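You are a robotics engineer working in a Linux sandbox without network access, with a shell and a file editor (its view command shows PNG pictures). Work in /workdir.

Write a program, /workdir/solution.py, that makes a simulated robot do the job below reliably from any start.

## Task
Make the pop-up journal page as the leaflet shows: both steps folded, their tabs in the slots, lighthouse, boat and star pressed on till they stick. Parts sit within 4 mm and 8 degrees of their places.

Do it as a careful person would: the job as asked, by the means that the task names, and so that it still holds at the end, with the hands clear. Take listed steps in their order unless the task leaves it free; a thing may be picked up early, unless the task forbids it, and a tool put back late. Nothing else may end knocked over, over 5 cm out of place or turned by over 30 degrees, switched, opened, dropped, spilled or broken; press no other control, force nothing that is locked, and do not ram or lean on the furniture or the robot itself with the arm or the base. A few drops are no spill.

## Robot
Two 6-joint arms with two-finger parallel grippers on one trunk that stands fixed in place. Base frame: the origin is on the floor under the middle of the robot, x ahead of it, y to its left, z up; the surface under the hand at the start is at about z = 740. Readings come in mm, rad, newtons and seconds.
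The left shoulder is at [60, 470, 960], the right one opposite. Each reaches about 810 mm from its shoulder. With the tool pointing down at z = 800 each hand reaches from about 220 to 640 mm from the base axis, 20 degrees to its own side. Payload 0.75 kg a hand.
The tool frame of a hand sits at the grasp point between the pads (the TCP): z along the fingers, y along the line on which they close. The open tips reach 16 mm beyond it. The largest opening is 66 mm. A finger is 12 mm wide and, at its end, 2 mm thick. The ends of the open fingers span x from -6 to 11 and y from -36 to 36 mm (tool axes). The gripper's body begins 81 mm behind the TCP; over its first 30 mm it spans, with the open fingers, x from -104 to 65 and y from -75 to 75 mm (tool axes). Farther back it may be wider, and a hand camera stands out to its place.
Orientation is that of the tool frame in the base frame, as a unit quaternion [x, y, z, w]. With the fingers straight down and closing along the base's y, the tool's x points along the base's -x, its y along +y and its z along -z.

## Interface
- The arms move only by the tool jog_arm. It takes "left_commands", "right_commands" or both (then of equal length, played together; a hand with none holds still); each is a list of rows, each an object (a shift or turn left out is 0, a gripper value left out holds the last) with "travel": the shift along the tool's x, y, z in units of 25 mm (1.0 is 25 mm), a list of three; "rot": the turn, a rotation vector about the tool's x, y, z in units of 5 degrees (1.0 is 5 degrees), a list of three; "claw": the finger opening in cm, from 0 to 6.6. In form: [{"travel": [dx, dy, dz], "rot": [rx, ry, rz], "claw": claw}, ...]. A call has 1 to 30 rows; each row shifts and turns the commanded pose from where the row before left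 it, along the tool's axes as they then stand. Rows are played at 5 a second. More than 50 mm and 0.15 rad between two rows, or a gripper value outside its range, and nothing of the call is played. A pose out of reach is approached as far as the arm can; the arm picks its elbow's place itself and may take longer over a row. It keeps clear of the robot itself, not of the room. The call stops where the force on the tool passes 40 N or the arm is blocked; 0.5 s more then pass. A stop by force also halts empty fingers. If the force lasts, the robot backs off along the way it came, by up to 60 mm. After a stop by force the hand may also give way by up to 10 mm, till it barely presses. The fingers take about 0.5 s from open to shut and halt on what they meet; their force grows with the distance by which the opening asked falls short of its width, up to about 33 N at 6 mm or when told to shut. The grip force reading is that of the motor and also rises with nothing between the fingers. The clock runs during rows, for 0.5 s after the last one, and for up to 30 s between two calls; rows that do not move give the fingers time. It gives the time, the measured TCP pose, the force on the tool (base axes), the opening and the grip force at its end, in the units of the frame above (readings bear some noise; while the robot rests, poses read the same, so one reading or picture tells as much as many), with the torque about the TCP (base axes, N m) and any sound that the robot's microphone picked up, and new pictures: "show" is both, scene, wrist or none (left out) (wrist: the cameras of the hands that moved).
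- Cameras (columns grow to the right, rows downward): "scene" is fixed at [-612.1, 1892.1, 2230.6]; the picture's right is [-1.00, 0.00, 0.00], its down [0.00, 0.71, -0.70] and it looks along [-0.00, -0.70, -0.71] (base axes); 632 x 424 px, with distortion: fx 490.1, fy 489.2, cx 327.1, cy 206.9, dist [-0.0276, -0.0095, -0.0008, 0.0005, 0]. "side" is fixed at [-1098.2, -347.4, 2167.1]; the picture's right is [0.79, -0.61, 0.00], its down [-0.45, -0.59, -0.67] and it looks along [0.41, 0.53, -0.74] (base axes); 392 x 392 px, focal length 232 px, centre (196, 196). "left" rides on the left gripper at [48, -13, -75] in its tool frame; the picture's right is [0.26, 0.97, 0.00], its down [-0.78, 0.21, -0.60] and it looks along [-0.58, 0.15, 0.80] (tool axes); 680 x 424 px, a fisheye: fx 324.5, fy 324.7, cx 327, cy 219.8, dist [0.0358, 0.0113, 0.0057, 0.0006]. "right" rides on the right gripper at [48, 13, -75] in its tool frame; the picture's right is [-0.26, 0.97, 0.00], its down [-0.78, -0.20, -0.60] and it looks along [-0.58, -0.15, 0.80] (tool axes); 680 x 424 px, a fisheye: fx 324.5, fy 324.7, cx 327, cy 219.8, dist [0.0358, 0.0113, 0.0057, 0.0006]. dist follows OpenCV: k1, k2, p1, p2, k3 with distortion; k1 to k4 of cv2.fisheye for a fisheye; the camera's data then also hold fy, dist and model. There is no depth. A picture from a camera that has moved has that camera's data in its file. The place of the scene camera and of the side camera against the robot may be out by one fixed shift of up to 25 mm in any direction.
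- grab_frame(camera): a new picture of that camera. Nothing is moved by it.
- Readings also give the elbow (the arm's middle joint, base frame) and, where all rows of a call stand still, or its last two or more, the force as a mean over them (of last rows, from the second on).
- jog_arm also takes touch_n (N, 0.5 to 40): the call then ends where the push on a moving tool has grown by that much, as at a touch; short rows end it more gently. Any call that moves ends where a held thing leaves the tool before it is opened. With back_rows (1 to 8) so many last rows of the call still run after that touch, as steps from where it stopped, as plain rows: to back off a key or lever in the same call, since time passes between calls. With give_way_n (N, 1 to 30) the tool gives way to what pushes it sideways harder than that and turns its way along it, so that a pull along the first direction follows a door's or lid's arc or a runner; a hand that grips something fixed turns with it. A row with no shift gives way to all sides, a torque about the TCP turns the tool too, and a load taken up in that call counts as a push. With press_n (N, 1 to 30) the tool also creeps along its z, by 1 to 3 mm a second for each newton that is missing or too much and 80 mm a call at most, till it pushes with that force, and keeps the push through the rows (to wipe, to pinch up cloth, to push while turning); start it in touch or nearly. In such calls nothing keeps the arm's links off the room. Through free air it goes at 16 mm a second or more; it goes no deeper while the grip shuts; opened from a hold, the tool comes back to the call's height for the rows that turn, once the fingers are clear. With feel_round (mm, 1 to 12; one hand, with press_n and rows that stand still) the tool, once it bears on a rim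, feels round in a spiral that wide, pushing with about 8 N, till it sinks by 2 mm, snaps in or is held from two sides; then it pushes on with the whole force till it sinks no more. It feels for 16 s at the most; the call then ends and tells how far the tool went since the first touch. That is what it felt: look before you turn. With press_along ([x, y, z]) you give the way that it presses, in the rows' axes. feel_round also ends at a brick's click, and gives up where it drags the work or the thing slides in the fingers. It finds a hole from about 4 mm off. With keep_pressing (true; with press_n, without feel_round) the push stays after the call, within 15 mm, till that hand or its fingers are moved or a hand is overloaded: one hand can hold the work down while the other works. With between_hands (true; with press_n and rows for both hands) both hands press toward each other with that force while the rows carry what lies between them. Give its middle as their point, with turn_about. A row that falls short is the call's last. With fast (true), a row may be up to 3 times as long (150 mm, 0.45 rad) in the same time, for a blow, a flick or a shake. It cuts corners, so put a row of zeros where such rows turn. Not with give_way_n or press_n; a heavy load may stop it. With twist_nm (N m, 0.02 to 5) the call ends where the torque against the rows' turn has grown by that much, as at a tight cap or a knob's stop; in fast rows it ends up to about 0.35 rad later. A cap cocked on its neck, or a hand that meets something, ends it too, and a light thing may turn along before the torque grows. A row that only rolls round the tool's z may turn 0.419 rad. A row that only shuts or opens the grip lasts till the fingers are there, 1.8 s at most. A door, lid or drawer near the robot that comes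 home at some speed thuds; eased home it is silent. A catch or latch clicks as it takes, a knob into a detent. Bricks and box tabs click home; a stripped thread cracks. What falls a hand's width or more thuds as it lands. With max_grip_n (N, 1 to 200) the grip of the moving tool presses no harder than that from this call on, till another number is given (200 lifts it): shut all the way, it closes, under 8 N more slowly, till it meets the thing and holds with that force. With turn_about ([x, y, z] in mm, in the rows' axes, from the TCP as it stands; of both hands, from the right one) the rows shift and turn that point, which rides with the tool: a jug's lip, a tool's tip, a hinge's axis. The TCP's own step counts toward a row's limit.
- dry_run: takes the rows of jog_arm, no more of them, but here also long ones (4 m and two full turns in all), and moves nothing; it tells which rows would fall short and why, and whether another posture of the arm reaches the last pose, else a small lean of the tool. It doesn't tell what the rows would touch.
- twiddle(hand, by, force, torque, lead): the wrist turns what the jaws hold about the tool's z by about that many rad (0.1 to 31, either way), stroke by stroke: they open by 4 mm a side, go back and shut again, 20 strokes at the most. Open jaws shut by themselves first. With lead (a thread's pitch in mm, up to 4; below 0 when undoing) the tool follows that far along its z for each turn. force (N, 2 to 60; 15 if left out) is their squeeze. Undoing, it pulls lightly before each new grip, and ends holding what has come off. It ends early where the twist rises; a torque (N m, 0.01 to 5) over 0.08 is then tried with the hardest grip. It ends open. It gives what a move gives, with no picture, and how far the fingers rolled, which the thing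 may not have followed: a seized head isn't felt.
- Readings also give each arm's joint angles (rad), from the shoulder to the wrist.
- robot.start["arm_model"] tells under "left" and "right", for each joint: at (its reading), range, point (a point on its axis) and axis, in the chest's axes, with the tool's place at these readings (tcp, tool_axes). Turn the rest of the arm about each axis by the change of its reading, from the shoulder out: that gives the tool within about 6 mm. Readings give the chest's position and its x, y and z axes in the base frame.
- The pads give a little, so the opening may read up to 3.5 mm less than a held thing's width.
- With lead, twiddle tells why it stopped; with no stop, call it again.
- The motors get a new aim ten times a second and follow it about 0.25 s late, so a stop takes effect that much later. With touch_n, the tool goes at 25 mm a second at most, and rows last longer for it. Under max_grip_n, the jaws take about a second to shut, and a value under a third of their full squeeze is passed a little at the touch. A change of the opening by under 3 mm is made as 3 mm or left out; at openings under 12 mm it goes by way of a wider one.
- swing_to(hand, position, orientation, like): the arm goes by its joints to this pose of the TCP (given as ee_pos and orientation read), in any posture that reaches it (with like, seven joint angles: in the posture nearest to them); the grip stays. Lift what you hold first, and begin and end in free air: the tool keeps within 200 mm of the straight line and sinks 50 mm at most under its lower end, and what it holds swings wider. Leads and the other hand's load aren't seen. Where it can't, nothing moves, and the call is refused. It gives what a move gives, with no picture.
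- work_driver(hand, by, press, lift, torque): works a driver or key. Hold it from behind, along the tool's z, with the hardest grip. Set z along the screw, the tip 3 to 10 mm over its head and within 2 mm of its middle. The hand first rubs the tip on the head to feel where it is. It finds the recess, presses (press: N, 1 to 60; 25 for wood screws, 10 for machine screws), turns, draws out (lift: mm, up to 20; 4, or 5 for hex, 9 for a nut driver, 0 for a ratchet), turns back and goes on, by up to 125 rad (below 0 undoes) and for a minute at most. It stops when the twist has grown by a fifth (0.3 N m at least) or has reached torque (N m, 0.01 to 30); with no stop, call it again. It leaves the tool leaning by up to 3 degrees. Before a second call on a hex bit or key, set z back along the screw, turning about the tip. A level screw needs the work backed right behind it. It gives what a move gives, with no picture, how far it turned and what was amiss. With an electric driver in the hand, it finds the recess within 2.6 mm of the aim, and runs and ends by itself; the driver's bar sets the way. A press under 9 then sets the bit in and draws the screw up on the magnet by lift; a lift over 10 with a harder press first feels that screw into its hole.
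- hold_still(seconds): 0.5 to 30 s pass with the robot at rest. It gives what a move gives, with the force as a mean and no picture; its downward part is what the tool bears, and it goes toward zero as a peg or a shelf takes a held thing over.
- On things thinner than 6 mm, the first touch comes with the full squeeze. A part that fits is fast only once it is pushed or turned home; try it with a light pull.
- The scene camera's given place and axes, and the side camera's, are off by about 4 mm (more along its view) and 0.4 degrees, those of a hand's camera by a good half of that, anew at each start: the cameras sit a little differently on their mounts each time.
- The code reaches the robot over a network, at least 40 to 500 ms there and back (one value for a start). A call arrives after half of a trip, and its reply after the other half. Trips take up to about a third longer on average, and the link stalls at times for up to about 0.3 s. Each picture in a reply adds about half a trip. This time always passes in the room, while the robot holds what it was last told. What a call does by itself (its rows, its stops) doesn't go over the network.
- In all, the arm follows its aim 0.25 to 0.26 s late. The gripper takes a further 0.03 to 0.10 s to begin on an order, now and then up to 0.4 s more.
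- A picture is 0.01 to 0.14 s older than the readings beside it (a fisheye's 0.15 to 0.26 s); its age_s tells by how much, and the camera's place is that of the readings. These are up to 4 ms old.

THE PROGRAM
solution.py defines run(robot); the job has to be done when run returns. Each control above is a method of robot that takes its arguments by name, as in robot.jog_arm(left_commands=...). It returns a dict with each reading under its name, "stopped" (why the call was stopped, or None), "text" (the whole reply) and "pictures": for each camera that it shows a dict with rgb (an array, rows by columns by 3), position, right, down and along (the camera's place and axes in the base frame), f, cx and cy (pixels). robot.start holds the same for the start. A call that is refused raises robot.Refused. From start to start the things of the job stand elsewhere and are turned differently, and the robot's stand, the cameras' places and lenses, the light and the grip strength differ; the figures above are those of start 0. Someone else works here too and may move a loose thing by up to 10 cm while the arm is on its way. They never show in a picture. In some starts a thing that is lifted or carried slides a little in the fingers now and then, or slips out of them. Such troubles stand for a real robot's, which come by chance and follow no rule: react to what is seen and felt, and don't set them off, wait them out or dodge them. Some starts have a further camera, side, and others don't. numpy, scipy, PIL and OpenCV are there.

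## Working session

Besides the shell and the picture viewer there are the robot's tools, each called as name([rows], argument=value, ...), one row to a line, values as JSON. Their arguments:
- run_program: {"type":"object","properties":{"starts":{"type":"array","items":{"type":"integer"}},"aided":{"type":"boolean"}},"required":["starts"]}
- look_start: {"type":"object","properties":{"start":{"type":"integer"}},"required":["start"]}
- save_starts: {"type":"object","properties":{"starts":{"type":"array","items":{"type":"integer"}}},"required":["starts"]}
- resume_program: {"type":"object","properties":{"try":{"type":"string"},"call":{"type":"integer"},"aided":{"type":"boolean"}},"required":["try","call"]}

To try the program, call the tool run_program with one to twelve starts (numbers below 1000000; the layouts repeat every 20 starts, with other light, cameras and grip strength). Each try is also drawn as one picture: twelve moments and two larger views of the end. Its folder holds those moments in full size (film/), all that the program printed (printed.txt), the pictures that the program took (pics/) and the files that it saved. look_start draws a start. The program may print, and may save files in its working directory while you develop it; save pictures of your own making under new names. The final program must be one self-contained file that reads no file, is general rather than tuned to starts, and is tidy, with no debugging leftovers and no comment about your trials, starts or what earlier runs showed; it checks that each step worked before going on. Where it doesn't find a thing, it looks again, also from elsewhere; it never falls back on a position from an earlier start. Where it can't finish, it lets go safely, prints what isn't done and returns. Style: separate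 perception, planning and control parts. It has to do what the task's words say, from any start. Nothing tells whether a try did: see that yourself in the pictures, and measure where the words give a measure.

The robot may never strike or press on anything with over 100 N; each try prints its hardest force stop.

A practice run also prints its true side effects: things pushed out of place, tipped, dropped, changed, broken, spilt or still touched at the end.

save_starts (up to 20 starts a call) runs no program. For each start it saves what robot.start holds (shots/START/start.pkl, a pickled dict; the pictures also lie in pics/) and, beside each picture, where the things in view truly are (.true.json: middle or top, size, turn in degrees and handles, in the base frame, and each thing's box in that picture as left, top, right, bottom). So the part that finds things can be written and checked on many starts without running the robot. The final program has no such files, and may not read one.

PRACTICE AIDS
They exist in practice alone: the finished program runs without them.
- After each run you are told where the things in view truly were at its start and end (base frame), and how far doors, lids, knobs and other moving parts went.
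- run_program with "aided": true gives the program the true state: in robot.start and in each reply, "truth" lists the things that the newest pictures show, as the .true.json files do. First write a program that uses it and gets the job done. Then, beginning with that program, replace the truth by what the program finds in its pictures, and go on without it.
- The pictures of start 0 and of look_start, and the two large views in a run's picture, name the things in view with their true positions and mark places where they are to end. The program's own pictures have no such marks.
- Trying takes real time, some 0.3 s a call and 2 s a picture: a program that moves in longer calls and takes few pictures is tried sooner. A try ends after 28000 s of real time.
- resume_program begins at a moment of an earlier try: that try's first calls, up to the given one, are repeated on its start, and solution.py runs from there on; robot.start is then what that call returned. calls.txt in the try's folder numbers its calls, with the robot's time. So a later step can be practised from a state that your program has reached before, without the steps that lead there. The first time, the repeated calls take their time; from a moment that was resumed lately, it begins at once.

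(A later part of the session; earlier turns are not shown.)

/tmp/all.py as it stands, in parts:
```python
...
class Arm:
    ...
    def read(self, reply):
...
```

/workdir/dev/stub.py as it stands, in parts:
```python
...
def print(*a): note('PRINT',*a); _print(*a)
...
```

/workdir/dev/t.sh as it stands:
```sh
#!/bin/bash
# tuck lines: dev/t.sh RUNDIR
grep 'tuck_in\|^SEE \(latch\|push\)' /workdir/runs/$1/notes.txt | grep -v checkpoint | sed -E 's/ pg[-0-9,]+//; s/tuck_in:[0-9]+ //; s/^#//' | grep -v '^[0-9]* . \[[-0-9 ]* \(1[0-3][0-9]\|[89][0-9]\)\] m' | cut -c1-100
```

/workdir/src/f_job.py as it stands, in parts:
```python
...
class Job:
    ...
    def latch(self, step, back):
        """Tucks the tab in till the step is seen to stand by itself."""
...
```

run_program(starts=[33,52,67,18,44,17,12,75], aided=true)

```text
start 33: the program ran to its end; ended at 428 s after 211 calls; force stops 0; side effects: none; picture: runs/065_start33/film.png
truly, at the start (base frame, mm): gummed lighthouse cutout middle [402.0, 200.0, 796.0], turned -90.0 degrees; gummed boat cutout middle [400.0, -240.0, 783.0], turned -90.0 degrees; gummed paper star middle [500.0, 200.0, 779.0], turned -90.0 degrees; pop-up page middle [352.0, -20.0, 750.0], turned -90.0 degrees; pop-up page tall step back middle [448.0, 38.0, 750.0], turned to 0.1 degrees (shut 90.0, open 0.0); pop-up page tall step top middle [493.0, 38.0, 750.0], turned to 0.0 degrees (shut 90.0, open 0.0); pop-up page low step back middle [441.0, -72.0, 750.0], turned to 0.1 degrees (shut 90.0, open 0.0); pop-up project board middle [430.0, -20.0, 759.0], turned -90.0 degrees; pop-up page tall step face middle [538.0, 38.0, 750.0], turned to 0.0 degrees (shut 90.0, open 0.0); pop-up page low step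 top middle [486.0, -72.0, 750.0], turned to 0.0 degrees (shut 90.0, open 0.0); pop-up page low step face middle [531.0, -72.0, 750.0], turned to 0.0 degrees (shut 90.0, open 0.0); pop-up leaflet middle [712.0, -14.0, 873.0], turned -91.0 degrees
truly, at the end (base frame, mm): gummed lighthouse cutout middle [405.0, 200.0, 796.0], turned -90.0 degrees; gummed boat cutout middle [401.0, -240.0, 783.0], turned -90.0 degrees; gummed paper star middle [501.0, 200.0, 779.0], turned -90.0 degrees; pop-up page low step face middle [368.0, -71.0, 816.0], turned to 45.8 degrees (shut 90.0, open 0.0); pop-up page tall step top middle [404.0, 39.0, 802.0], turned to 87.2 degrees (shut 90.0, open 0.0); pop-up page low step top middle [407.0, -71.0, 803.0], turned to 59.9 degrees (shut 90.0, open 0.0); pop-up page tall step face middle [386.0, 39.0, 777.0], turned to 91.7 degrees (shut 90.0, open 0.0); pop-up page tall step back middle [424.0, 38.0, 776.0], turned to 91.5 degrees (shut 90.0, open 0.0); pop-up page low step back middle [426.0, -72.0, 769.0], turned to 83.6 degrees (shut 90.0, open 0.0); cotton cloth middle [598.0, 519.0, 759.0], its own corners [[670.0, 631.0, 755.0], [573.0, 595.0, 741.0], [464.0, 587.0, 741.0], [644.0, 413.0, 741.0]], 31% lying open; pop-up page middle [354.0, -19.0, 750.0], turned -90.0 degrees; pop-up project board middle [431.0, -20.0, 759.0], turned -90.0 degrees
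truly, parts that move: pop-up page tall step back turns from 90 (shut) to 0 (open) degrees: 0.1 at the start, 0 to 132.7 on the way, 91.5 at the end; pop-up page tall step top turns from 90 (shut) to 0 (open) degrees: 0 at the start, 0 to 113.6 on the way, 87.2 at the end; pop-up page low step back turns from 90 (shut) to 0 (open) degrees: 0.1 at the start, 0 to 90.1 on the way, 83.6 at the end; pop-up page tall step face turns from 90 (shut) to 0 (open) degrees: 0 at the start, 0 to 98.2 on the way, 91.7 at the end; pop-up page low step top turns from 90 (shut) to 0 (open) degrees: 0 at the start, 0 to 114.9 on the way, 59.9 at the end; pop-up page low step face turns from 90 (shut) to 0 (open) degrees: 0 at the start, 0 to 96.4 on the way, 45.8 at the end
Stopped: the tab does not stay in its slot.  Not done: the low step, the lighthouse, the boat, the star.

start 52: the program ran to its end; ended at 862 s after 441 calls; force stops 0; side effects: none; picture: runs/065_start52/film.png
truly, at the start (base frame, mm): gummed lighthouse cutout middle [302.0, 200.0, 796.0], turned -90.0 degrees; gummed boat cutout middle [300.0, -240.0, 783.0], turned -90.0 degrees; gummed paper star middle [400.0, 200.0, 779.0], turned -90.0 degrees; pop-up page low step back middle [341.0, -72.0, 750.0], turned to 0.1 degrees (shut 90.0, open 0.0); pop-up page low step top middle [386.0, -72.0, 750.0], turned to 0.0 degrees (shut 90.0, open 0.0); pop-up page low step face middle [431.0, -72.0, 750.0], turned to 0.0 degrees (shut 90.0, open 0.0); pop-up project board middle [330.0, -20.0, 759.0], turned -90.0 degrees; pop-up page middle [252.0, -20.0, 750.0], turned -90.0 degrees; pop-up page tall step back middle [348.0, 38.0, 750.0], turned to 0.1 degrees (shut 90.0,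 open 0.0); pop-up page tall step top middle [393.0, 38.0, 750.0], turned to 0.0 degrees (shut 90.0, open 0.0); pop-up page tall step face middle [438.0, 38.0, 750.0], turned to 0.0 degrees (shut 90.0, open 0.0); pop-up leaflet middle [605.0, -20.0, 873.0], turned -90.0 degrees; cotton cloth middle [498.0, 519.0, 759.0], its own corners [[570.0, 631.0, 755.0], [473.0, 595.0, 741.0], [364.0, 587.0, 741.0], [544.0, 413.0, 741.0]], 31% lying open
truly, at the end (base frame, mm): gummed lighthouse cutout middle [328.0, 44.0, 798.0], turned -88.0 degrees; gummed boat cutout middle [318.0, -65.0, 785.0], turned -88.0 degrees; gummed paper star middle [266.0, 47.0, 751.0], turned -89.0 degrees; pop-up page tall step top middle [349.0, 46.0, 802.0], turned to 90.7 degrees (shut 90.0, open 0.0); pop-up page tall step face middle [330.0, 46.0, 776.0], turned to 89.9 degrees (shut 90.0, open 0.0); pop-up page tall step back middle [367.0, 47.0, 776.0], turned to 89.3 degrees (shut 90.0, open 0.0); pop-up page low step top middle [346.0, -64.0, 788.0], turned to 93.0 degrees (shut 90.0, open 0.0); pop-up page low step face middle [320.0, -65.0, 769.0], turned to 88.3 degrees (shut 90.0, open 0.0); pop-up page low step back middle [372.0, -63.0, 769.0], turned to 87.0 degrees (shut 90.0, open 0.0); cotton cloth middle [498.0, 519.0, 759.0], its own corners [[570.0, 631.0, 755.0], [473.0, 595.0, 741.0], [364.0, 587.0, 741.0], [544.0, 413.0, 741.0]], 31% lying open; pop-up page middle [299.0, -13.0, 750.0], turned -88.0 degrees; pop-up project board middle [331.0, -20.0, 759.0], turned -90.0 degrees
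truly, parts that move: pop-up page low step back turns from 90 (shut) to 0 (open) degrees: 0.1 at the start, 0 to 87.2 on the way, 87 at the end; pop-up page low step top turns from 90 (shut) to 0 (open) degrees: 0 at the start, -0.1 to 111 on the way, 93 at the end; pop-up page low step face turns from 90 (shut) to 0 (open) degrees: 0 at the start, 0 to 97.9 on the way, 88.3 at the end; pop-up page tall step back turns from 90 (shut) to 0 (open) degrees: 0.1 at the start, 0 to 132.3 on the way, 89.3 at the end; pop-up page tall step top turns from 90 (shut) to 0 (open) degrees: 0 at the start, 0 to 108.5 on the way, 90.7 at the end; pop-up page tall step face turns from 90 (shut) to 0 (open) degrees: 0 at the start, 0 to 95.9 on the way, 89.9 at the end
The lighthouse sits 1.7 mm and 0.5 degrees off its place.
The boat sits 1.4 mm and 1.5 degrees off its place.
The star sits 1.0 mm and 0.8 degrees off its place.
The page is done.

start 67: the program ran to its end; ended at 893 s after 396 calls; force stops 0; side effects: none; picture: runs/065_start67/film.png
truly, at the start (base frame, mm): gummed lighthouse cutout middle [402.0, 250.0, 796.0], turned -90.0 degrees; gummed boat cutout middle [400.0, -190.0, 783.0], turned -90.0 degrees; gummed paper star middle [500.0, 250.0, 779.0], turned -90.0 degrees; pop-up page middle [352.0, 30.0, 750.0], turned -90.0 degrees; pop-up page low step back middle [441.0, -22.0, 750.0], turned to 0.1 degrees (shut 90.0, open 0.0); pop-up project board middle [430.0, 30.0, 759.0], turned -90.0 degrees; pop-up page low step top middle [486.0, -22.0, 750.0], turned to 0.0 degrees (shut 90.0, open 0.0); pop-up page tall step back middle [448.0, 88.0, 750.0], turned to 0.1 degrees (shut 90.0, open 0.0); pop-up page low step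 face middle [531.0, -22.0, 750.0], turned to 0.0 degrees (shut 90.0, open 0.0); pop-up page tall step top middle [493.0, 88.0, 750.0], turned to 0.0 degrees (shut 90.0, open 0.0); pop-up page tall step face middle [538.0, 88.0, 750.0], turned to 0.0 degrees (shut 90.0, open 0.0); pop-up leaflet middle [712.0, 10.0, 873.0], turned -89.0 degrees
truly, at the end (base frame, mm): gummed lighthouse cutout middle [386.0, 91.0, 798.0], turned -91.0 degrees; gummed boat cutout middle [374.0, -19.0, 785.0], turned -91.0 degrees; gummed paper star middle [327.0, 97.0, 752.0], turned -91.0 degrees; pop-up page tall step top middle [407.0, 92.0, 802.0], turned to 89.3 degrees (shut 90.0, open 0.0); pop-up page tall step face middle [389.0, 92.0, 776.0], turned to 91.3 degrees (shut 90.0, open 0.0); pop-up page tall step back middle [426.0, 91.0, 776.0], turned to 90.7 degrees (shut 90.0, open 0.0); pop-up page low step top middle [402.0, -18.0, 788.0], turned to 93.2 degrees (shut 90.0, open 0.0); pop-up page low step face middle [375.0, -18.0, 770.0], turned to 88.1 degrees (shut 90.0, open 0.0); pop-up page low step back middle [427.0, -19.0, 769.0], turned to 86.3 degrees (shut 90.0, open 0.0); cotton cloth middle [598.0, 569.0, 759.0], its own corners [[670.0, 681.0, 755.0], [573.0, 645.0, 741.0], [464.0, 637.0, 741.0], [644.0, 463.0, 741.0]], 31% lying open; pop-up page middle [356.0, 34.0, 750.0], turned -91.0 degrees; pop-up project board middle [432.0, 30.0, 759.0], turned -90.0 degrees
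truly, parts that move: pop-up page low step back turns from 90 (shut) to 0 (open) degrees: 0.1 at the start, 0 to 90.5 on the way, 86.3 at the end; pop-up page low step top turns from 90 (shut) to 0 (open) degrees: 0 at the start, 0 to 114.3 on the way, 93.2 at the end; pop-up page tall step back turns from 90 (shut) to 0 (open) degrees: 0.1 at the start, 0 to 133.7 on the way, 90.7 at the end; pop-up page low step face turns from 90 (shut) to 0 (open) degrees: 0 at the start, 0 to 100.5 on the way, 88.1 at the end; pop-up page tall step top turns from 90 (shut) to 0 (open) degrees: 0 at the start, 0 to 109.6 on the way, 89.3 at the end; pop-up page tall step face turns from 90 (shut) to 0 (open) degrees: 0 at the start, 0 to 94.3 on the way, 91.3 at the end
The lighthouse sits 1.0 mm and 2.8 degrees off its place.
The boat sits 2.0 mm and 2.3 degrees off its place.
The star sits 1.3 mm and 0.3 degrees off its place.
The page is done.

start 18: the program ran to its end; ended at 855 s after 418 calls; force stops 0; side effects: none; picture: runs/065_start18/film.png
truly, at the start (base frame, mm): gummed lighthouse cutout middle [352.0, 200.0, 796.0], turned -90.0 degrees; gummed boat cutout middle [350.0, -240.0, 783.0], turned -90.0 degrees; gummed paper star middle [450.0, 200.0, 779.0], turned -90.0 degrees; pop-up page middle [302.0, -20.0, 750.0], turned -90.0 degrees; pop-up page low step back middle [391.0, -72.0, 750.0], turned to 0.1 degrees (shut 90.0, open 0.0); pop-up project board middle [380.0, -20.0, 759.0], turned -90.0 degrees; pop-up page tall step back middle [398.0, 38.0, 750.0], turned to 0.1 degrees (shut 90.0, open 0.0); pop-up page tall step top middle [443.0, 38.0, 750.0], turned to 0.0 degrees (shut 90.0, open 0.0); pop-up page low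 step top middle [436.0, -72.0, 750.0], turned to 0.0 degrees (shut 90.0, open 0.0); pop-up page tall step face middle [488.0, 38.0, 750.0], turned to 0.0 degrees (shut 90.0, open 0.0); cotton cloth middle [548.0, 519.0, 759.0], its own corners [[619.0, 631.0, 755.0], [523.0, 595.0, 741.0], [414.0, 587.0, 741.0], [594.0, 413.0, 741.0]], 31% lying open; pop-up page low step face middle [481.0, -72.0, 750.0], turned to 0.0 degrees (shut 90.0, open 0.0); pop-up leaflet middle [660.0, 3.0, 873.0], turned -88.0 degrees
truly, at the end (base frame, mm): gummed lighthouse cutout middle [337.0, 46.0, 798.0], turned -91.0 degrees; gummed boat cutout middle [320.0, -63.0, 785.0], turned -91.0 degrees; gummed paper star middle [277.0, 50.0, 751.0], turned -91.0 degrees; pop-up page tall step top middle [358.0, 45.0, 803.0], turned to 88.6 degrees (shut 90.0, open 0.0); pop-up page tall step face middle [339.0, 45.0, 778.0], turned to 92.0 degrees (shut 90.0, open 0.0); pop-up page tall step back middle [376.0, 45.0, 776.0], turned to 88.9 degrees (shut 90.0, open 0.0); pop-up page low step top middle [348.0, -65.0, 789.0], turned to 90.0 degrees (shut 90.0, open 0.0); pop-up page low step face middle [322.0, -64.0, 770.0], turned to 91.3 degrees (shut 90.0, open 0.0); pop-up page low step back middle [374.0, -65.0, 769.0], turned to 88.8 degrees (shut 90.0, open 0.0); cotton cloth middle [548.0, 519.0, 759.0], its own corners [[619.0, 631.0, 755.0], [523.0, 595.0, 741.0], [414.0, 587.0, 741.0], [594.0, 413.0, 741.0]], 31% lying open; pop-up page middle [304.0, -12.0, 750.0], turned -91.0 degrees; pop-up project board middle [382.0, -19.0, 759.0], turned -90.0 degrees
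truly, parts that move: pop-up page low step back turns from 90 (shut) to 0 (open) degrees: 0.1 at the start, 0 to 89.5 on the way, 88.8 at the end; pop-up page tall step back turns from 90 (shut) to 0 (open) degrees: 0.1 at the start, -0 to 135.2 on the way, 88.9 at the end; pop-up page tall step top turns from 90 (shut) to 0 (open) degrees: 0 at the start, 0 to 111.7 on the way, 88.6 at the end; pop-up page low step top turns from 90 (shut) to 0 (open) degrees: 0 at the start, 0 to 111.4 on the way, 90 at the end; pop-up page tall step face turns from 90 (shut) to 0 (open) degrees: 0 at the start, 0 to 94.2 on the way, 92 at the end; pop-up page low step face turns from 90 (shut) to 0 (open) degrees: 0 at the start, 0 to 98.6 on the way, 91.3 at the end
The lighthouse sits 1.1 mm and 0.6 degrees off its place.
The boat sits 1.3 mm and 0.7 degrees off its place.
The star sits 1.8 mm and 0.3 degrees off its place.
The page is done.

start 44: the program ran to its end; ended at 914 s after 436 calls; force stops 0; side effects: none; picture: runs/065_start44/film.png
truly, at the start (base frame, mm): gummed lighthouse cutout middle [302.0, 250.0, 796.0], turned -90.0 degrees; gummed boat cutout middle [300.0, -190.0, 783.0], turned -90.0 degrees; gummed paper star middle [400.0, 250.0, 779.0], turned -90.0 degrees; cotton cloth middle [498.0, 569.0, 759.0], its own corners [[570.0, 681.0, 755.0], [473.0, 645.0, 741.0], [364.0, 637.0, 741.0], [544.0, 463.0, 741.0]], 31% lying open; pop-up page low step back middle [341.0, -22.0, 750.0], turned to 0.1 degrees (shut 90.0, open 0.0); pop-up page middle [252.0, 30.0, 750.0], turned -90.0 degrees; pop-up page low step top middle [386.0, -22.0, 750.0], turned to 0.0 degrees (shut 90.0, open 0.0); pop-up page tall step face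 middle [438.0, 88.0, 750.0], turned to 0.0 degrees (shut 90.0, open 0.0); pop-up project board middle [330.0, 30.0, 759.0], turned -90.0 degrees; pop-up page tall step top middle [393.0, 88.0, 750.0], turned to 0.0 degrees (shut 90.0, open 0.0); pop-up page tall step back middle [348.0, 88.0, 750.0], turned to 0.1 degrees (shut 90.0, open 0.0); pop-up page low step face middle [431.0, -22.0, 750.0], turned to 0.0 degrees (shut 90.0, open 0.0); pop-up leaflet middle [613.0, 23.0, 873.0], turned -88.0 degrees
truly, at the end (base frame, mm): gummed lighthouse cutout middle [336.0, 96.0, 798.0], turned -91.0 degrees; gummed boat cutout middle [320.0, -15.0, 785.0], turned -91.0 degrees; gummed paper star middle [276.0, 100.0, 752.0], turned -92.0 degrees; pop-up page tall step top middle [357.0, 95.0, 803.0], turned to 89.4 degrees (shut 90.0, open 0.0); pop-up page tall step face middle [338.0, 96.0, 778.0], turned to 91.2 degrees (shut 90.0, open 0.0); pop-up page tall step back middle [375.0, 95.0, 776.0], turned to 88.6 degrees (shut 90.0, open 0.0); pop-up page low step top middle [347.0, -15.0, 788.0], turned to 91.2 degrees (shut 90.0, open 0.0); pop-up page low step face middle [321.0, -14.0, 770.0], turned to 90.0 degrees (shut 90.0, open 0.0); pop-up page low step back middle [373.0, -15.0, 769.0], turned to 88.6 degrees (shut 90.0, open 0.0); cotton cloth middle [498.0, 569.0, 759.0], its own corners [[570.0, 681.0, 755.0], [473.0, 645.0, 741.0], [364.0, 637.0, 741.0], [544.0, 463.0, 741.0]], 31% lying open; pop-up page middle [304.0, 38.0, 750.0], turned -91.0 degrees; pop-up project board middle [332.0, 30.0, 759.0], turned -90.0 degrees
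truly, parts that move: pop-up page low step back turns from 90 (shut) to 0 (open) degrees: 0.1 at the start, 0 to 88.8 on the way, 88.6 at the end; pop-up page low step top turns from 90 (shut) to 0 (open) degrees: 0 at the start, 0 to 110.8 on the way, 91.2 at the end; pop-up page tall step face turns from 90 (shut) to 0 (open) degrees: 0 at the start, 0 to 94.6 on the way, 91.2 at the end; pop-up page tall step top turns from 90 (shut) to 0 (open) degrees: 0 at the start, 0 to 112.2 on the way, 89.4 at the end; pop-up page tall step back turns from 90 (shut) to 0 (open) degrees: 0.1 at the start, -0 to 132.8 on the way, 88.6 at the end; pop-up page low step face turns from 90 (shut) to 0 (open) degrees: 0 at the start, 0 to 97.6 on the way, 90 at the end
The lighthouse sits 1.5 mm and 1.9 degrees off its place.
The boat sits 1.1 mm and 0.4 degrees off its place.
The star sits 1.7 mm and 0.7 degrees off its place.
The page is done.

start 17: the program ran to its end; ended at 858 s after 445 calls; force stops 0; side effects: none; picture: runs/065_start17/film.png
truly, at the start (base frame, mm): gummed lighthouse cutout middle [302.0, 250.0, 796.0], turned -90.0 degrees; gummed boat cutout middle [300.0, -190.0, 783.0], turned -90.0 degrees; gummed paper star middle [400.0, 250.0, 779.0], turned -90.0 degrees; pop-up page low step back middle [341.0, -22.0, 750.0], turned to 0.1 degrees (shut 90.0, open 0.0); pop-up page low step top middle [386.0, -22.0, 750.0], turned to 0.0 degrees (shut 90.0, open 0.0); pop-up page low step face middle [431.0, -22.0, 750.0], turned to 0.0 degrees (shut 90.0, open 0.0); pop-up project board middle [330.0, 30.0, 759.0], turned -90.0 degrees; pop-up page middle [252.0, 30.0, 750.0], turned -90.0 degrees; pop-up page tall step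 back middle [348.0, 88.0, 750.0], turned to 0.1 degrees (shut 90.0, open 0.0); pop-up page tall step top middle [393.0, 88.0, 750.0], turned to 0.0 degrees (shut 90.0, open 0.0); pop-up page tall step face middle [438.0, 88.0, 750.0], turned to 0.0 degrees (shut 90.0, open 0.0); pop-up leaflet middle [608.0, 13.0, 873.0], turned -89.0 degrees
truly, at the end (base frame, mm): gummed lighthouse cutout middle [340.0, 94.0, 798.0], turned -89.0 degrees; gummed boat cutout middle [329.0, -15.0, 785.0], turned -89.0 degrees; gummed paper star middle [279.0, 96.0, 752.0], turned -89.0 degrees; pop-up page tall step top middle [361.0, 95.0, 802.0], turned to 91.4 degrees (shut 90.0, open 0.0); pop-up page tall step face middle [342.0, 94.0, 776.0], turned to 89.3 degrees (shut 90.0, open 0.0); pop-up page tall step back middle [380.0, 95.0, 776.0], turned to 88.6 degrees (shut 90.0, open 0.0); pop-up page low step top middle [357.0, -15.0, 788.0], turned to 92.0 degrees (shut 90.0, open 0.0); pop-up page low step face middle [331.0, -16.0, 769.0], turned to 89.3 degrees (shut 90.0, open 0.0); pop-up page low step back middle [383.0, -15.0, 769.0], turned to 88.0 degrees (shut 90.0, open 0.0); cotton cloth middle [498.0, 569.0, 759.0], its own corners [[570.0, 681.0, 755.0], [473.0, 645.0, 741.0], [364.0, 637.0, 741.0], [544.0, 463.0, 741.0]], 31% lying open; pop-up page middle [311.0, 35.0, 750.0], turned -89.0 degrees; pop-up project board middle [333.0, 31.0, 759.0], turned -90.0 degrees
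truly, parts that move: pop-up page low step back turns from 90 (shut) to 0 (open) degrees: 0.1 at the start, 0 to 89.3 on the way, 88 at the end; pop-up page low step top turns from 90 (shut) to 0 (open) degrees: 0 at the start, 0 to 111 on the way, 92 at the end; pop-up page low step face turns from 90 (shut) to 0 (open) degrees: 0 at the start, 0 to 98.1 on the way, 89.3 at the end; pop-up page tall step back turns from 90 (shut) to 0 (open) degrees: 0.1 at the start, -0 to 131.9 on the way, 88.6 at the end; pop-up page tall step top turns from 90 (shut) to 0 (open) degrees: 0 at the start, 0 to 109.7 on the way, 91.4 at the end; pop-up page tall step face turns from 90 (shut) to 0 (open) degrees: 0 at the start, 0 to 94.6 on the way, 89.3 at the end
The lighthouse sits 1.3 mm and 4.0 degrees off its place.
The boat sits 1.2 mm and 0.7 degrees off its place.
The star sits 0.2 mm and 0.5 degrees off its place.
The page is done.

start 12: the program ran to its end; ended at 971 s after 409 calls; force stops 0; side effects: none; picture: runs/065_start12/film.png
truly, at the start (base frame, mm): gummed lighthouse cutout middle [302.0, 200.0, 796.0], turned -90.0 degrees; gummed boat cutout middle [300.0, -240.0, 783.0], turned -90.0 degrees; gummed paper star middle [400.0, 200.0, 779.0], turned -90.0 degrees; pop-up page low step back middle [341.0, -72.0, 750.0], turned to 0.1 degrees (shut 90.0, open 0.0); pop-up page middle [252.0, -20.0, 750.0], turned -90.0 degrees; pop-up project board middle [330.0, -20.0, 759.0], turned -90.0 degrees; pop-up page low step top middle [386.0, -72.0, 750.0], turned to 0.0 degrees (shut 90.0, open 0.0); pop-up page tall step back middle [348.0, 38.0, 750.0], turned to 0.1 degrees (shut 90.0, open 0.0); pop-up page low step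 face middle [431.0, -72.0, 750.0], turned to 0.0 degrees (shut 90.0, open 0.0); pop-up page tall step top middle [393.0, 38.0, 750.0], turned to 0.0 degrees (shut 90.0, open 0.0); pop-up page tall step face middle [438.0, 38.0, 750.0], turned to 0.0 degrees (shut 90.0, open 0.0); pop-up leaflet middle [605.0, -20.0, 873.0], turned -90.0 degrees; cotton cloth middle [498.0, 519.0, 759.0], its own corners [[570.0, 631.0, 755.0], [473.0, 595.0, 741.0], [364.0, 587.0, 741.0], [544.0, 413.0, 741.0]], 31% lying open
truly, at the end (base frame, mm): gummed lighthouse cutout middle [332.0, 41.0, 798.0], turned -90.0 degrees; gummed boat cutout middle [318.0, -70.0, 785.0], turned -90.0 degrees; gummed paper star middle [271.0, 44.0, 752.0], turned -90.0 degrees; pop-up page tall step top middle [352.0, 41.0, 802.0], turned to 88.3 degrees (shut 90.0, open 0.0); pop-up page tall step face middle [334.0, 41.0, 777.0], turned to 92.3 degrees (shut 90.0, open 0.0); pop-up page low step top middle [346.0, -69.0, 788.0], turned to 90.7 degrees (shut 90.0, open 0.0); pop-up page tall step back middle [372.0, 41.0, 776.0], turned to 90.4 degrees (shut 90.0, open 0.0); pop-up page low step face middle [320.0, -69.0, 769.0], turned to 90.6 degrees (shut 90.0, open 0.0); pop-up page low step back middle [372.0, -69.0, 769.0], turned to 89.4 degrees (shut 90.0, open 0.0); cotton cloth middle [498.0, 519.0, 759.0], its own corners [[570.0, 631.0, 755.0], [473.0, 595.0, 741.0], [364.0, 587.0, 741.0], [544.0, 413.0, 741.0]], 31% lying open; pop-up page middle [302.0, -17.0, 750.0], turned -90.0 degrees; pop-up project board middle [332.0, -20.0, 759.0], turned -90.0 degrees
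truly, parts that move: pop-up page low step back turns from 90 (shut) to 0 (open) degrees: 0.1 at the start, 0 to 89.6 on the way, 89.4 at the end; pop-up page low step top turns from 90 (shut) to 0 (open) degrees: 0 at the start, 0 to 109.2 on the way, 90.7 at the end; pop-up page tall step back turns from 90 (shut) to 0 (open) degrees: 0.1 at the start, 0 to 131.5 on the way, 90.4 at the end; pop-up page low step face turns from 90 (shut) to 0 (open) degrees: 0 at the start, 0 to 99.3 on the way, 90.6 at the end; pop-up page tall step top turns from 90 (shut) to 0 (open) degrees: 0 at the start, 0 to 108.7 on the way, 88.3 at the end; pop-up page tall step face turns from 90 (shut) to 0 (open) degrees: 0 at the start, 0 to 95.7 on the way, 92.3 at the end
The lighthouse sits 0.8 mm and 0.8 degrees off its place.
The boat sits 0.2 mm and 0.5 degrees off its place.
The star sits 0.6 mm and 0.3 degrees off its place.
The page is done.

start 75: the program ran to its end; ended at 1019 s after 447 calls; force stops 0; side effects: none; picture: runs/065_start75/film.png
truly, at the start (base frame, mm): gummed lighthouse cutout middle [352.0, 200.0, 796.0], turned -90.0 degrees; gummed boat cutout middle [350.0, -240.0, 783.0], turned -90.0 degrees; gummed paper star middle [450.0, 200.0, 779.0], turned -90.0 degrees; pop-up page middle [302.0, -20.0, 750.0], turned -90.0 degrees; pop-up page low step back middle [391.0, -72.0, 750.0], turned to 0.1 degrees (shut 90.0, open 0.0); pop-up project board middle [380.0, -20.0, 759.0], turned -90.0 degrees; pop-up page tall step back middle [398.0, 38.0, 750.0], turned to 0.1 degrees (shut 90.0, open 0.0); pop-up page low step top middle [436.0, -72.0, 750.0], turned to 0.0 degrees (shut 90.0, open 0.0); pop-up page tall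 step top middle [443.0, 38.0, 750.0], turned to 0.0 degrees (shut 90.0, open 0.0); pop-up page low step face middle [481.0, -72.0, 750.0], turned to 0.0 degrees (shut 90.0, open 0.0); pop-up page tall step face middle [488.0, 38.0, 750.0], turned to 0.0 degrees (shut 90.0, open 0.0)
truly, at the end (base frame, mm): gummed lighthouse cutout middle [332.0, 45.0, 799.0], turned -88.0 degrees; gummed boat cutout middle [325.0, -67.0, 785.0], turned -88.0 degrees; gummed paper star middle [275.0, 48.0, 752.0], turned -88.0 degrees; pop-up page tall step top middle [353.0, 45.0, 802.0], turned to 88.8 degrees (shut 90.0, open 0.0); pop-up page tall step face middle [335.0, 45.0, 776.0], turned to 91.8 degrees (shut 90.0, open 0.0); pop-up page tall step back middle [373.0, 46.0, 776.0], turned to 91.2 degrees (shut 90.0, open 0.0); pop-up page low step top middle [353.0, -65.0, 788.0], turned to 93.1 degrees (shut 90.0, open 0.0); pop-up page low step face middle [327.0, -66.0, 770.0], turned to 88.1 degrees (shut 90.0, open 0.0); pop-up page low step back middle [378.0, -64.0, 769.0], turned to 86.6 degrees (shut 90.0, open 0.0); cotton cloth middle [548.0, 519.0, 759.0], its own corners [[620.0, 631.0, 755.0], [523.0, 595.0, 741.0], [414.0, 587.0, 741.0], [594.0, 413.0, 741.0]], 31% lying open; pop-up page middle [305.0, -14.0, 750.0], turned -88.0 degrees; pop-up project board middle [383.0, -19.0, 759.0], turned -90.0 degrees
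truly, parts that move: pop-up page low step back turns from 90 (shut) to 0 (open) degrees: 0.1 at the start, 0 to 91.2 on the way, 86.6 at the end; pop-up page tall step back turns from 90 (shut) to 0 (open) degrees: 0.1 at the start, 0 to 134.8 on the way, 91.2 at the end; pop-up page low step top turns from 90 (shut) to 0 (open) degrees: 0 at the start, 0 to 111.1 on the way, 93.1 at the end; pop-up page tall step top turns from 90 (shut) to 0 (open) degrees: 0 at the start, 0 to 110.5 on the way, 88.8 at the end; pop-up page low step face turns from 90 (shut) to 0 (open) degrees: 0 at the start, 0 to 96.8 on the way, 88.1 at the end; pop-up page tall step face turns from 90 (shut) to 0 (open) degrees: 0 at the start, 0 to 99.5 on the way, 91.8 at the end
The lighthouse sits 1.1 mm and 1.9 degrees off its place.
The boat sits 1.9 mm and 1.9 degrees off its place.
The star sits 2.2 mm and 0.4 degrees off its place.
The page is done.
```

```bash
cd /workdir; dev/r.sh 065; dev/t.sh 065_start33 | tail -62
```

```text
== 065_start12
land 22.1,58.1 t84 f90 |z6.6 23.1 t84 |z0.5 22.7 t81 |up 21.8,59.1 t80 f90
  [x0.1 t91 f91>t91] [x0.2 t92 f92>t92] [x1.9 t92 f91>t92] lighthouse 0.8mm/0.8
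land 11,-52.8 t85 f89 |z6 11.4 t84 |z0.8 11.9 t83 |up 11.9,-52.9 t83 f89
  [x-0.1 t91 f91>t91] [x0.1 t91 f92>t91] [x1.3 t91 f92>t91] boat 0.2mm/0.5
 star 0.6mm/0.3
 page is done.
== 065_start17
land 25.1,57.5 t84 f87 |z6 24.7 t81 |z-1.3 23.3 t78 |up 23.3,58.4 t78 f87
  [x1.6 t84 f89>t86] [x0.6 t87 f91>t87] [x1.1 t87 f91>t87] lighthouse 1.3mm/4.0
land 11.2,-52.5 t85 f87 |z5.4 12.2 t85 |z-1 12.7 t84 |up 13.1,-51.7 t83 f87
  [x1.3 t88 f88>t88] [x1.8 t89 f89>t90] [x2.1 t90 f90>t90] boat 1.2mm/0.7
 star 0.2mm/0.5
 page is done.
== 065_start18
land 20.1,57.1 t84 f89 |z6.3 20.3 t83 |z-1.1 20.6 t81 |up 20,58 t79 f89
  [x0.6 t85 f88>t89] [x1.3 t90 f90>t91] [x3.7 t90 f90>t90] lighthouse 1.1mm/0.6
land 10.4,-51.8 t84 f89 |z5.3 11.3 t84 |z-1.4 11.2 t82 |up 11,-50.7 t80 f89
  [x0.3 t90 f90>t90] [x0.3 t91 f91>t91] [x1 t91 f91>t91] boat 1.3mm/0.7
 star 1.8mm/0.3
 page is done.
== 065_start33
 Stopped: the tab does not stay in its slot Not done: the low step, the lighthouse, the boat, the star.
== 065_start44
land 21.1,58.5 t84 f85 |z6.1 21.3 t83 |z-0.3 21.6 t81 |up 22.2,58.6 t78 f85
  [x1.6 t83 f88>t86] [x1.3 t89 f91>t89] [x2.2 t89 f91>t89] lighthouse 1.5mm/1.9
land 11.9,-53.5 t85 f87 |z4.2 12.9 t85 |z0.4 12.7 t83 |up 12.6,-53.4 t81 f87
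  [x0.9 t89 f89>t89] [x1.8 t90 f90>t90] [x2.4 t90 f90>t90] boat 1.1mm/0.4
 star 1.7mm/0.7
 page is done.
== 065_start52
land 22.1,57.5 t84 f86 |z6.1 23.1 t84 |z-0.3 24.3 t83 |up 23,57.5 t79 f86
  [x1.6 t85 f90>t85] [x1.3 t91 f91>t91] [x2.1 t91 f91>t91] lighthouse 1.7mm/0.5
land 11.5,-52.3 t84 f86 |z5.2 13 t83 |z0.2 13.5 t82 |up 12.9,-51.7 t81 f86
  [x0.9 t88 f87>t88] [x0.2 t89 f88>t89] [x1.7 t89 f88>t89] boat 1.4mm/1.5
 star 1.0mm/0.8
 page is done.
== 065_start67
land 23.1,57 t84 f89 |z6.8 23.3 t83 |z0.2 21.8 t80 |up 22,57 t79 f89
  [x-1.1 t87 f91>t87] [x-1.1 t88 f93>t88] [x0.2 t88 f93>t88] lighthouse 1.0mm/2.8
land 12.4,-51.7 t84 f83 |z6 12.8 t83 |z-1.9 13 t80 |up 13,-52.7 t80 f83
  [x1.4 t85 f85>t85] [x2.1 t88 f88>t88] [x2.2 t88 f87>t88] boat 2.0mm/2.3
 star 1.3mm/0.3
 page is done.
== 065_start75
land 20.2,59.2 t84 f88 |z5.4 21.2 t84 |z0.1 20.7 t81 |up 21.1,59 t79 f88
  [x-1.5 t84 f91>t84] [x0.3 t92 f92>t93] [x1.6 t93 f93>t93] lighthouse 1.1mm/1.9
land 12.2,-51.5 t85 f85 |z5.3 12.6 t84 |z1.4 12.9 t81 |up 12.3,-52.7 t80 f85
  [x1.2 t85 f86>t85] [x2.3 t88 f87>t88] [x2.2 t88 f88>t88] boat 1.9mm/1.9
 star 2.2mm/0.4
 page is done.
SEE push_over tall [48 56 40] 0.8 true [47 58 39]
SEE push_over tall [68 48 40] 1.0 true [68 49 39]
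78 l [38 68 20] m [0.5 -0.4 1.9] w 65.8 g0 [92 87 55] tab [-0.7 8.9]
80 r [9 -52 3] m [3.7 4.7 -0.2] w 0.0 g21 [90 80 98] tab [30.5 4.7]
81 l [52 68 31] m [1.8 0.3 1.2] w 40.3 g1 [89 81 98] tab [31.3 4.7]
82 l [51 68 19] m [0.8 0.1 0.1] w 40.6 g2 [92 87 92] tab [31.4 -1.3] click
83 l [49 70 15] m [-0.4 2.2 -4.3] w 66.1 g0 [92 87 92] tab [31.4 -1.3]
SEE latch tall [92 87 91] 0.87 true [92 87 92]
SEE push_over low [88 19 54] 0.8 true [89 60 43]
141 r [39 -63 18] m [0.8 -1.2 -0.4] w 66.1 g1 [89 94 54] tab [-2.7 1.9]
142 r [40 -63 19] m [-2.9 -1.4 -0.8] w 60.8 g23 [90 92 62] tab [0.9 0.3]
143 r [42 -63 19] m [-0.5 -1.4 -0.9] w 66.1 g0 [89 93 63] tab [2.1 0.5]
SEE latch low [84 94 85] 0.42 true [85 60 46]
SEE latch low [84 25 48] 0.8 true [85 60 46]
152 r [40 -63 19] m [2.4 -1.2 0.9] w 66.1 g0 [86 95 54] tab [-1.8 3.5]
153 r [42 -63 20] m [-1 -1 0.5] w 60.2 g23 [88 94 59] tab [0.7 0.3]
154 r [42 -62 19] m [-0.3 -0.2 -1.1] w 66.1 g0 [88 95 57] tab [0.1 0.4]
SEE latch low [82 97 88] 0.42 true [83 60 46]
SEE latch low [82 28 43] 0.72 true [83 60 46]
163 r [41 -66 17] m [3.2 -4.2 -1.4] w 66.1 g0 [85 98 55] tab [0.3 2.3]
164 r [42 -66 19] m [-0.5 -4 -0.7] w 58.5 g13 [89 90 73] tab [6.7 0.2]
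165 r [45 -66 19] m [1.8 -4 -0.8] w 66.1 g0 [88 92 68] tab [4.8 1.1]
SEE latch low [84 95 83] 0.42 true [84 60 46]
SEE latch low [82 27 44] 0.76 true [84 60 46]
174 r [40 -64 18] m [2.3 -2.1 -0.3] w 66.1 g0 [86 95 56] tab [-0.8 3.2]
175 r [41 -64 20] m [-1.3 -2.2 -0.2] w 59.1 g14 [90 90 71] tab [5.4 0.1]
176 r [42 -64 20] m [-1 -2.3 -0.1] w 66.1 g0 [90 89 66] tab [1.6 2.2]
SEE latch low [83 96 90] 0.4 true [84 60 46]
SEE latch low [83 27 44] 0.76 true [84 60 46]
185 r [41 -64 18] m [3.1 -2.3 -0 ] w 66.1 g0 [85 97 54] tab [-0.4 3 ]
186 r [42 -64 20] m [-0.3 -2 -0.5] w 58.5 g14 [89 91 73] tab [6.9 0.2]
187 r [45 -64 19] m [1.9 -1.8 -1.5] w 66.1 g0 [87 93 67] tab [4.8 0.3]
SEE latch low [82 97 88] 0.42 true [83 60 46]
SEE latch low [82 29 42] 0.72 true [83 60 46]
196 r [39 -66 18] m [1.1 -4 0.1] w 66.1 g0 [88 93 56] tab [-2.1 3.1]
197 r [41 -66 20] m [-1.8 -4.1 0.2] w 60.2 g22 [89 94 60] tab [1.1 0.3]
198 r [44 -66 21] m [0.8 -3.8 1.2] w 66.1 g0 [87 94 62] tab [2.2 1.5]
SEE latch low [84 95 84] 0.42 true [84 60 46]
SEE latch low [82 27 44] 0.76 true [84 60 46]
```

```bash
cd /workdir; grep -h 'tuck_z=' old/src*/a_base.py | cut -c1-120; for r in runs/06[0135]_start*; do [ -f $r/notes.txt ] && python3 - $r <<'P'
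import re,sys
L=open(sys.argv[1]+'/notes.txt').read()
L=L[L.index('checkpoint latch.low'):].split('checkpoint make_room')[0].split('\n')
s=sys.argv[1][5:].replace('start','');k=0;tries=0
for l in L:
    m=re.match(r'#(\d+) tuck_in:(\d+) r \[([^]]*)\] m \[([^]]*)\] w ([\d.]+) g(\d+) pg\S+ \[([^]]*)\] tab \[([^]]*)\](.*)',l)
    if m:
        n,ln,p,mi,w,g,f,tab,rest=m.groups(); p=p.split()
        if int(p[2])>40: k=0; continue
        if k==0: tries+=1
        k+=1
        if tries<=2 and k<=2: s+=(' ##' if k==1 else ' >')+f' x{p[0]} z{p[2]} w{float(w):.0f} g{g} [{f}] ({tab.strip()})'+('C' if 'click' in rest else '')
print(s,'tries',tries)
P
done
```

```text
            raised=(13, 81, 7), pinch=23.0, landing=34.0, tuck_z=(18.0, 18.0, 30.0, 19.0))
           raised=(5, 88, 6), pinch=17.0, landing=29.0, tuck_z=(15.5, 18.0, 20.0, 11.0))
            raised=(13, 81, 7), pinch=23.0, landing=34.0, tuck_z=(18.0, 18.0, 30.0, 19.0))
           raised=(5, 88, 6), pinch=17.0, landing=29.0, tuck_z=(15.5, 18.0, 20.0, 11.0))
060_11 ## x41 z17 w66 g1 [84 98 56] (1.3 2.6) > x46 z19 w56 g2 [85 92 86] (16.7 0.4) tries 1
060_12 ## x40 z17 w66 g1 [87 94 57] (-0.4 2.1) > x42 z19 w58 g7 [91 88 79] (9.2 0) tries 1
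060_15 ## x40 z18 w66 g0 [85 96 55] (-0 2.8) > x44 z19 w54 g1 [88 90 91] (18.6 0.2) tries 1
060_16 ## x40 z17 w66 g1 [86 95 56] (-0.4 2.4) > x44 z19 w56 g3 [90 89 85] (13.9 -0) tries 1
060_19 ## x41 z17 w66 g1 [85 97 56] (0.5 2.5) > x44 z20 w55 g2 [90 88 90] (16.3 -0.1) tries 1
061_10 ## x41 z16 w66 g1 [85 94 61] (1.9 3.3) > x45 z18 w55 g1 [86 92 87] (16.9 -0.2) tries 1
061_14 ## x42 z17 w66 g0 [83 99 56] (1.4 2.1) > x47 z19 w54 g1 [87 91 89] (18 0) tries 1
061_17 ## x40 z17 w66 g0 [87 94 59] (0.1 3) > x42 z20 w57 g9 [90 88 80] (10.3 0) tries 1
061_18 ## x39 z17 w66 g1 [87 95 56] (-0.8 2.4) > x44 z20 w54 g2 [89 89 90] (16.9 -0.1) tries 1
061_23 ## x41 z18 w66 g0 [83 97 57] (1.4 3.2) > x45 z21 w56 g0 [86 85 94] (18 6.7) tries 1
061_26 ## x42 z18 w66 g0 [83 95 61] (2.8 4.5) > x43 z19 w54 g2 [91 88 91] (17.4 -0.3) tries 1
061_44 ## x41 z17 w66 g0 [84 99 54] (0.6 1.8) > x46 z19 w54 g2 [85 93 91] (20.1 0.2) tries 1
061_67 ## x39 z17 w66 g0 [88 93 58] (-0.7 2.3) > x45 z19 w56 g2 [84 91 88] (17.1 2.8) tries 1
063_18 ## x40 z16 w66 g1 [87 96 55] (-0.5 1.6) > x43 z19 w57 g8 [89 90 79] (10.4 0.1) ## x41 z16 w66 g0 [84 96 59] (1.7 3.3) > x46 z19 w56 g1 [85 90 88] (17.2 2.2) tries 2
063_29 ## x40 z17 w66 g1 [86 96 54] (-0.8 1.6) > x42 z20 w59 g18 [89 91 71] (6.3 0.1) ## x40 z17 w66 g0 [86 96 55] (-0.1 1.7) > x41 z19 w59 g17 [89 90 72] (6.2 0.1) tries 3
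063_33 ## x40 z17 w66 g0 [87 94 58] (-0.1 3.2) > x45 z18 w57 g0 [86 92 84] (15.3 0) tries 1
063_44 ## x41 z17 w66 g1 [83 97 58] (1.9 3.3) > x46 z20 w55 g0 [84 92 89] (19 0.7) tries 1
063_52 ## x41 z17 w66 g0 [85 96 58] (0.8 3) > x45 z18 w57 g0 [87 86 91] (15.8 5) tries 1
063_67 ## x40 z19 w66 g1 [87 92 59] (-0.3 4.5) > x42 z21 w59 g18 [89 92 68] (4.3 0.3) ## x41 z17 w66 g0 [86 95 59] (1 2.9) > x45 z19 w54 g1 [89 90 91] (18.7 -0.5) tries 2
063_75 ## x40 z18 w66 g0 [85 94 60] (1.2 4) > x44 z19 w56 g1 [86 92 85] (16.1 -0.1) tries 1
063_81 ## x41 z18 w66 g0 [86 94 59] (0.8 3.6) > x44 z20 w55 g1 [89 88 89] (16.1 0.4) tries 1
065_12 ## x39 z17 w66 g1 [89 92 59] (-1 2.4) > x44 z19 w55 g1 [88 90 88] (16.9 -0.2) tries 1
065_17 ## x40 z16 w66 g0 [87 95 58] (0.3 2.1) > x46 z18 w56 g0 [86 86 93] (18.2 5.5) tries 1
065_18 ## x40 z17 w66 g0 [85 94 60] (1.5 4.1) > x44 z19 w54 g2 [90 88 92] (17.8 0.4) tries 1
065_33 ## x39 z18 w66 g1 [89 94 54] (-2.7 1.9) > x40 z19 w61 g23 [90 92 62] (0.9 0.3) ## x40 z19 w66 g0 [86 95 54] (-1.8 3.5) > x42 z20 w60 g23 [88 94 59] (0.7 0.3) tries 6
065_44 ## x40 z17 w66 g1 [86 96 56] (-0.1 2.5) > x45 z19 w54 g1 [87 92 90] (19 -0.8)C tries 1
065_52 ## x40 z17 w66 g0 [85 95 59] (1.1 2.9) > x45 z19 w56 g1 [86 91 86] (15.8 0.6) tries 1
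065_67 ## x40 z18 w66 g1 [86 94 59] (0.2 3.8) > x41 z20 w58 g16 [90 89 74] (6.6 0.1) ## x40 z17 w66 g0 [87 94 58] (0 2.9) > x45 z18 w56 g1 [85 94 84] (17 -0.8)C tries 2
065_75 ## x41 z18 w66 g1 [84 98 54] (-0.1 2.6) > x42 z20 w57 g9 [90 89 80] (10.7 0.1) ## x41 z18 w66 g0 [84 96 57] (0.6 3.5) > x46 z20 w55 g1 [85 93 85] (17 -0.4) tries 2
```

```bash
cd /workdir; for s in 18 17; do grep ' press_cutout:' runs/065_start$s/notes.txt | head -19 | tail -15| sed -E 's/press_cutout:[0-9]+ //; s/yaw [-0-9.]+ //' | cut -c1-110; echo; done; grep checkpoint runs/065_start33/notes.txt | tail -2;  grep 'checkpoint press_cutout.li' runs/065_start{17,18,67}/notes.txt
```

```text
#208 l [49 56 61] m [-2 -2 0.5] w 59.8 g0 pg304,-17,0 [21 58 0.1] tilt 79 [90 89 90]
#209 l [50 56 59] m [-1.8 -1.6 -1.1] w 59.8 g0 pg304,-17,0 [21 58 0.1] tilt 79 [90 89 90]
#210 l [51 57 60] m [-0.7 -1.3 0.3] w 59.8 g0 pg304,-17,0 [21 58 0.1] tilt 79 [90 89 90]
#211 l [51 60 48] m [0.2 2 0.6] w 59.8 g0 pg305,-17,0 [20 58 0.1] tilt 79 [90 89 90]
#212 l [52 61 39] m [0.6 2.5 -0.4] w 59.8 g0 pg305,-17,0 [20 58 0.1] tilt 79 [90 89 90]
#213 l [51 61 38] m [0.4 2.8 -0.9] w 42.5 g5 pg305,-17,0 [25.9 58 0.4] tilt 85 [89 89 90]
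#214 l [52 61 38] m [0.6 2.9 -0.9] w 42.5 g5 pg305,-17,0 [26.9 58 0.4] tilt 85 [89 89 90]
#215 l [51 61 37] m [0.4 3.2 -1.6] w 59.5 g0 pg305,-17,0 [30.2 58 0.2] tilt 89 [89 89 90]
#216 l [51 62 24] m [-0.5 3.9 -1.7] w 59.5 g0 pg305,-17,0 [30.2 58 0.2] tilt 89 [89 89 90]
#217 l [52 62 25] m [1.1 3.6 -1.2] w 40.6 g23 pg305,-17,0 [31 58 0.2] tilt 90 [89 89 92]
#218 l [52 62 25] m [1.3 3.6 -1.2] w 40.6 g23 pg305,-16,0 [31 58 0.2] tilt 90 [89 89 92]
#219 l [52 62 24] m [0.8 4.2 -1.9] w 59.5 g0 pg305,-16,0 [31.8 58 0.2] tilt 91 [89 89 92]
#220 l [53 59 12] m [2.3 0.7 1.5] w 59.5 g0 pg306,-16,0 [30.8 58 0.2] tilt 91 [89 89 92]
#221 l [55 57 13] m [3.6 -0.6 1.8] w 40.3 g24 pg307,-16,-1 [31 57.5 0.2] tilt 90 [89 89 92]
#222 l [55 57 13] m [3.7 -0.6 1.8] w 40.3 g25 pg307,-16,-1 [31 57.5 0.2] tilt 90 [89 89 92]

#252 l [54 58 60] m [-0.8 0.1 0.2] w 60.0 g0 pg308,30,1 [23.3 58.4 0.2] tilt 78 [86 93 88]
#253 l [54 57 47] m [-0.7 -0.8 0.5] w 60.0 g0 pg308,30,1 [23.3 58.4 0.2] tilt 78 [86 93 88]
#254 l [51 58 39] m [0.1 0 0.3] w 60.0 g0 pg308,31,1 [23.2 57.4 0.2] tilt 78 [86 93 88]
#255 l [53 58 38] m [1.6 0.5 -1.2] w 42.8 g4 pg308,31,1 [26.1 57.5 0.5] tilt 84 [88 93 88]
#256 l [53 59 38] m [1.6 0.7 -1.2] w 42.8 g4 pg308,31,1 [27.1 57.5 0.5] tilt 84 [88 93 88]
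#257 l [51 59 37] m [-0.2 1.4 -2.5] w 59.9 g0 pg308,31,1 [28.7 58.4 0.3] tilt 86 [88 92 88]
#258 l [50 58 25] m [-1.5 0.1 -0.6] w 59.9 g0 pg308,31,1 [27.9 58.4 0.4] tilt 85 [88 92 88]
#259 l [51 59 24] m [0.4 1.4 -1.6] w 41.8 g22 pg308,31,1 [28.6 58.5 0.3] tilt 87 [89 92 89]
#260 l [52 59 24] m [0.6 1.4 -1.6] w 41.8 g22 pg308,32,1 [28.5 57.5 0.3] tilt 87 [89 92 90]
#261 l [50 58 24] m [-1.4 0.2 -1.6] w 59.9 g0 pg308,32,1 [28.5 57.5 0.3] tilt 87 [89 92 89]
#262 l [50 56 12] m [-1 -2.3 1.1] w 59.9 g0 pg308,32,1 [28.5 57.5 0.3] tilt 87 [89 92 89]
#263 l [52 56 12] m [0.8 -2.4 1.1] w 42.4 g23 pg309,32,1 [27.5 57.5 0.3] tilt 87 [89 92 90]
#264 l [52 56 12] m [1.1 -2.4 1.1] w 42.4 g23 pg309,32,1 [27.5 57.5 0.3] tilt 87 [89 92 90]
#265 l [52 55 12] m [1.4 -2.6 1 ] w 60.2 g0 pg309,32,1 [27.5 57.5 0.3] tilt 87 [89 92 90]
#266 l [49 56 102] m [-1.7 -1.7 1.6] w 60.2 g0 pg309,32,1 [28.5 57.5 0.3] tilt 87 [89 92 90]

checkpoint push_over.low 128
checkpoint latch.low 137
runs/065_start17/notes.txt:checkpoint press_cutout.lighthouse 234
runs/065_start18/notes.txt:checkpoint press_cutout.lighthouse 191
runs/065_start67/notes.txt:checkpoint press_cutout.lighthouse 198
```

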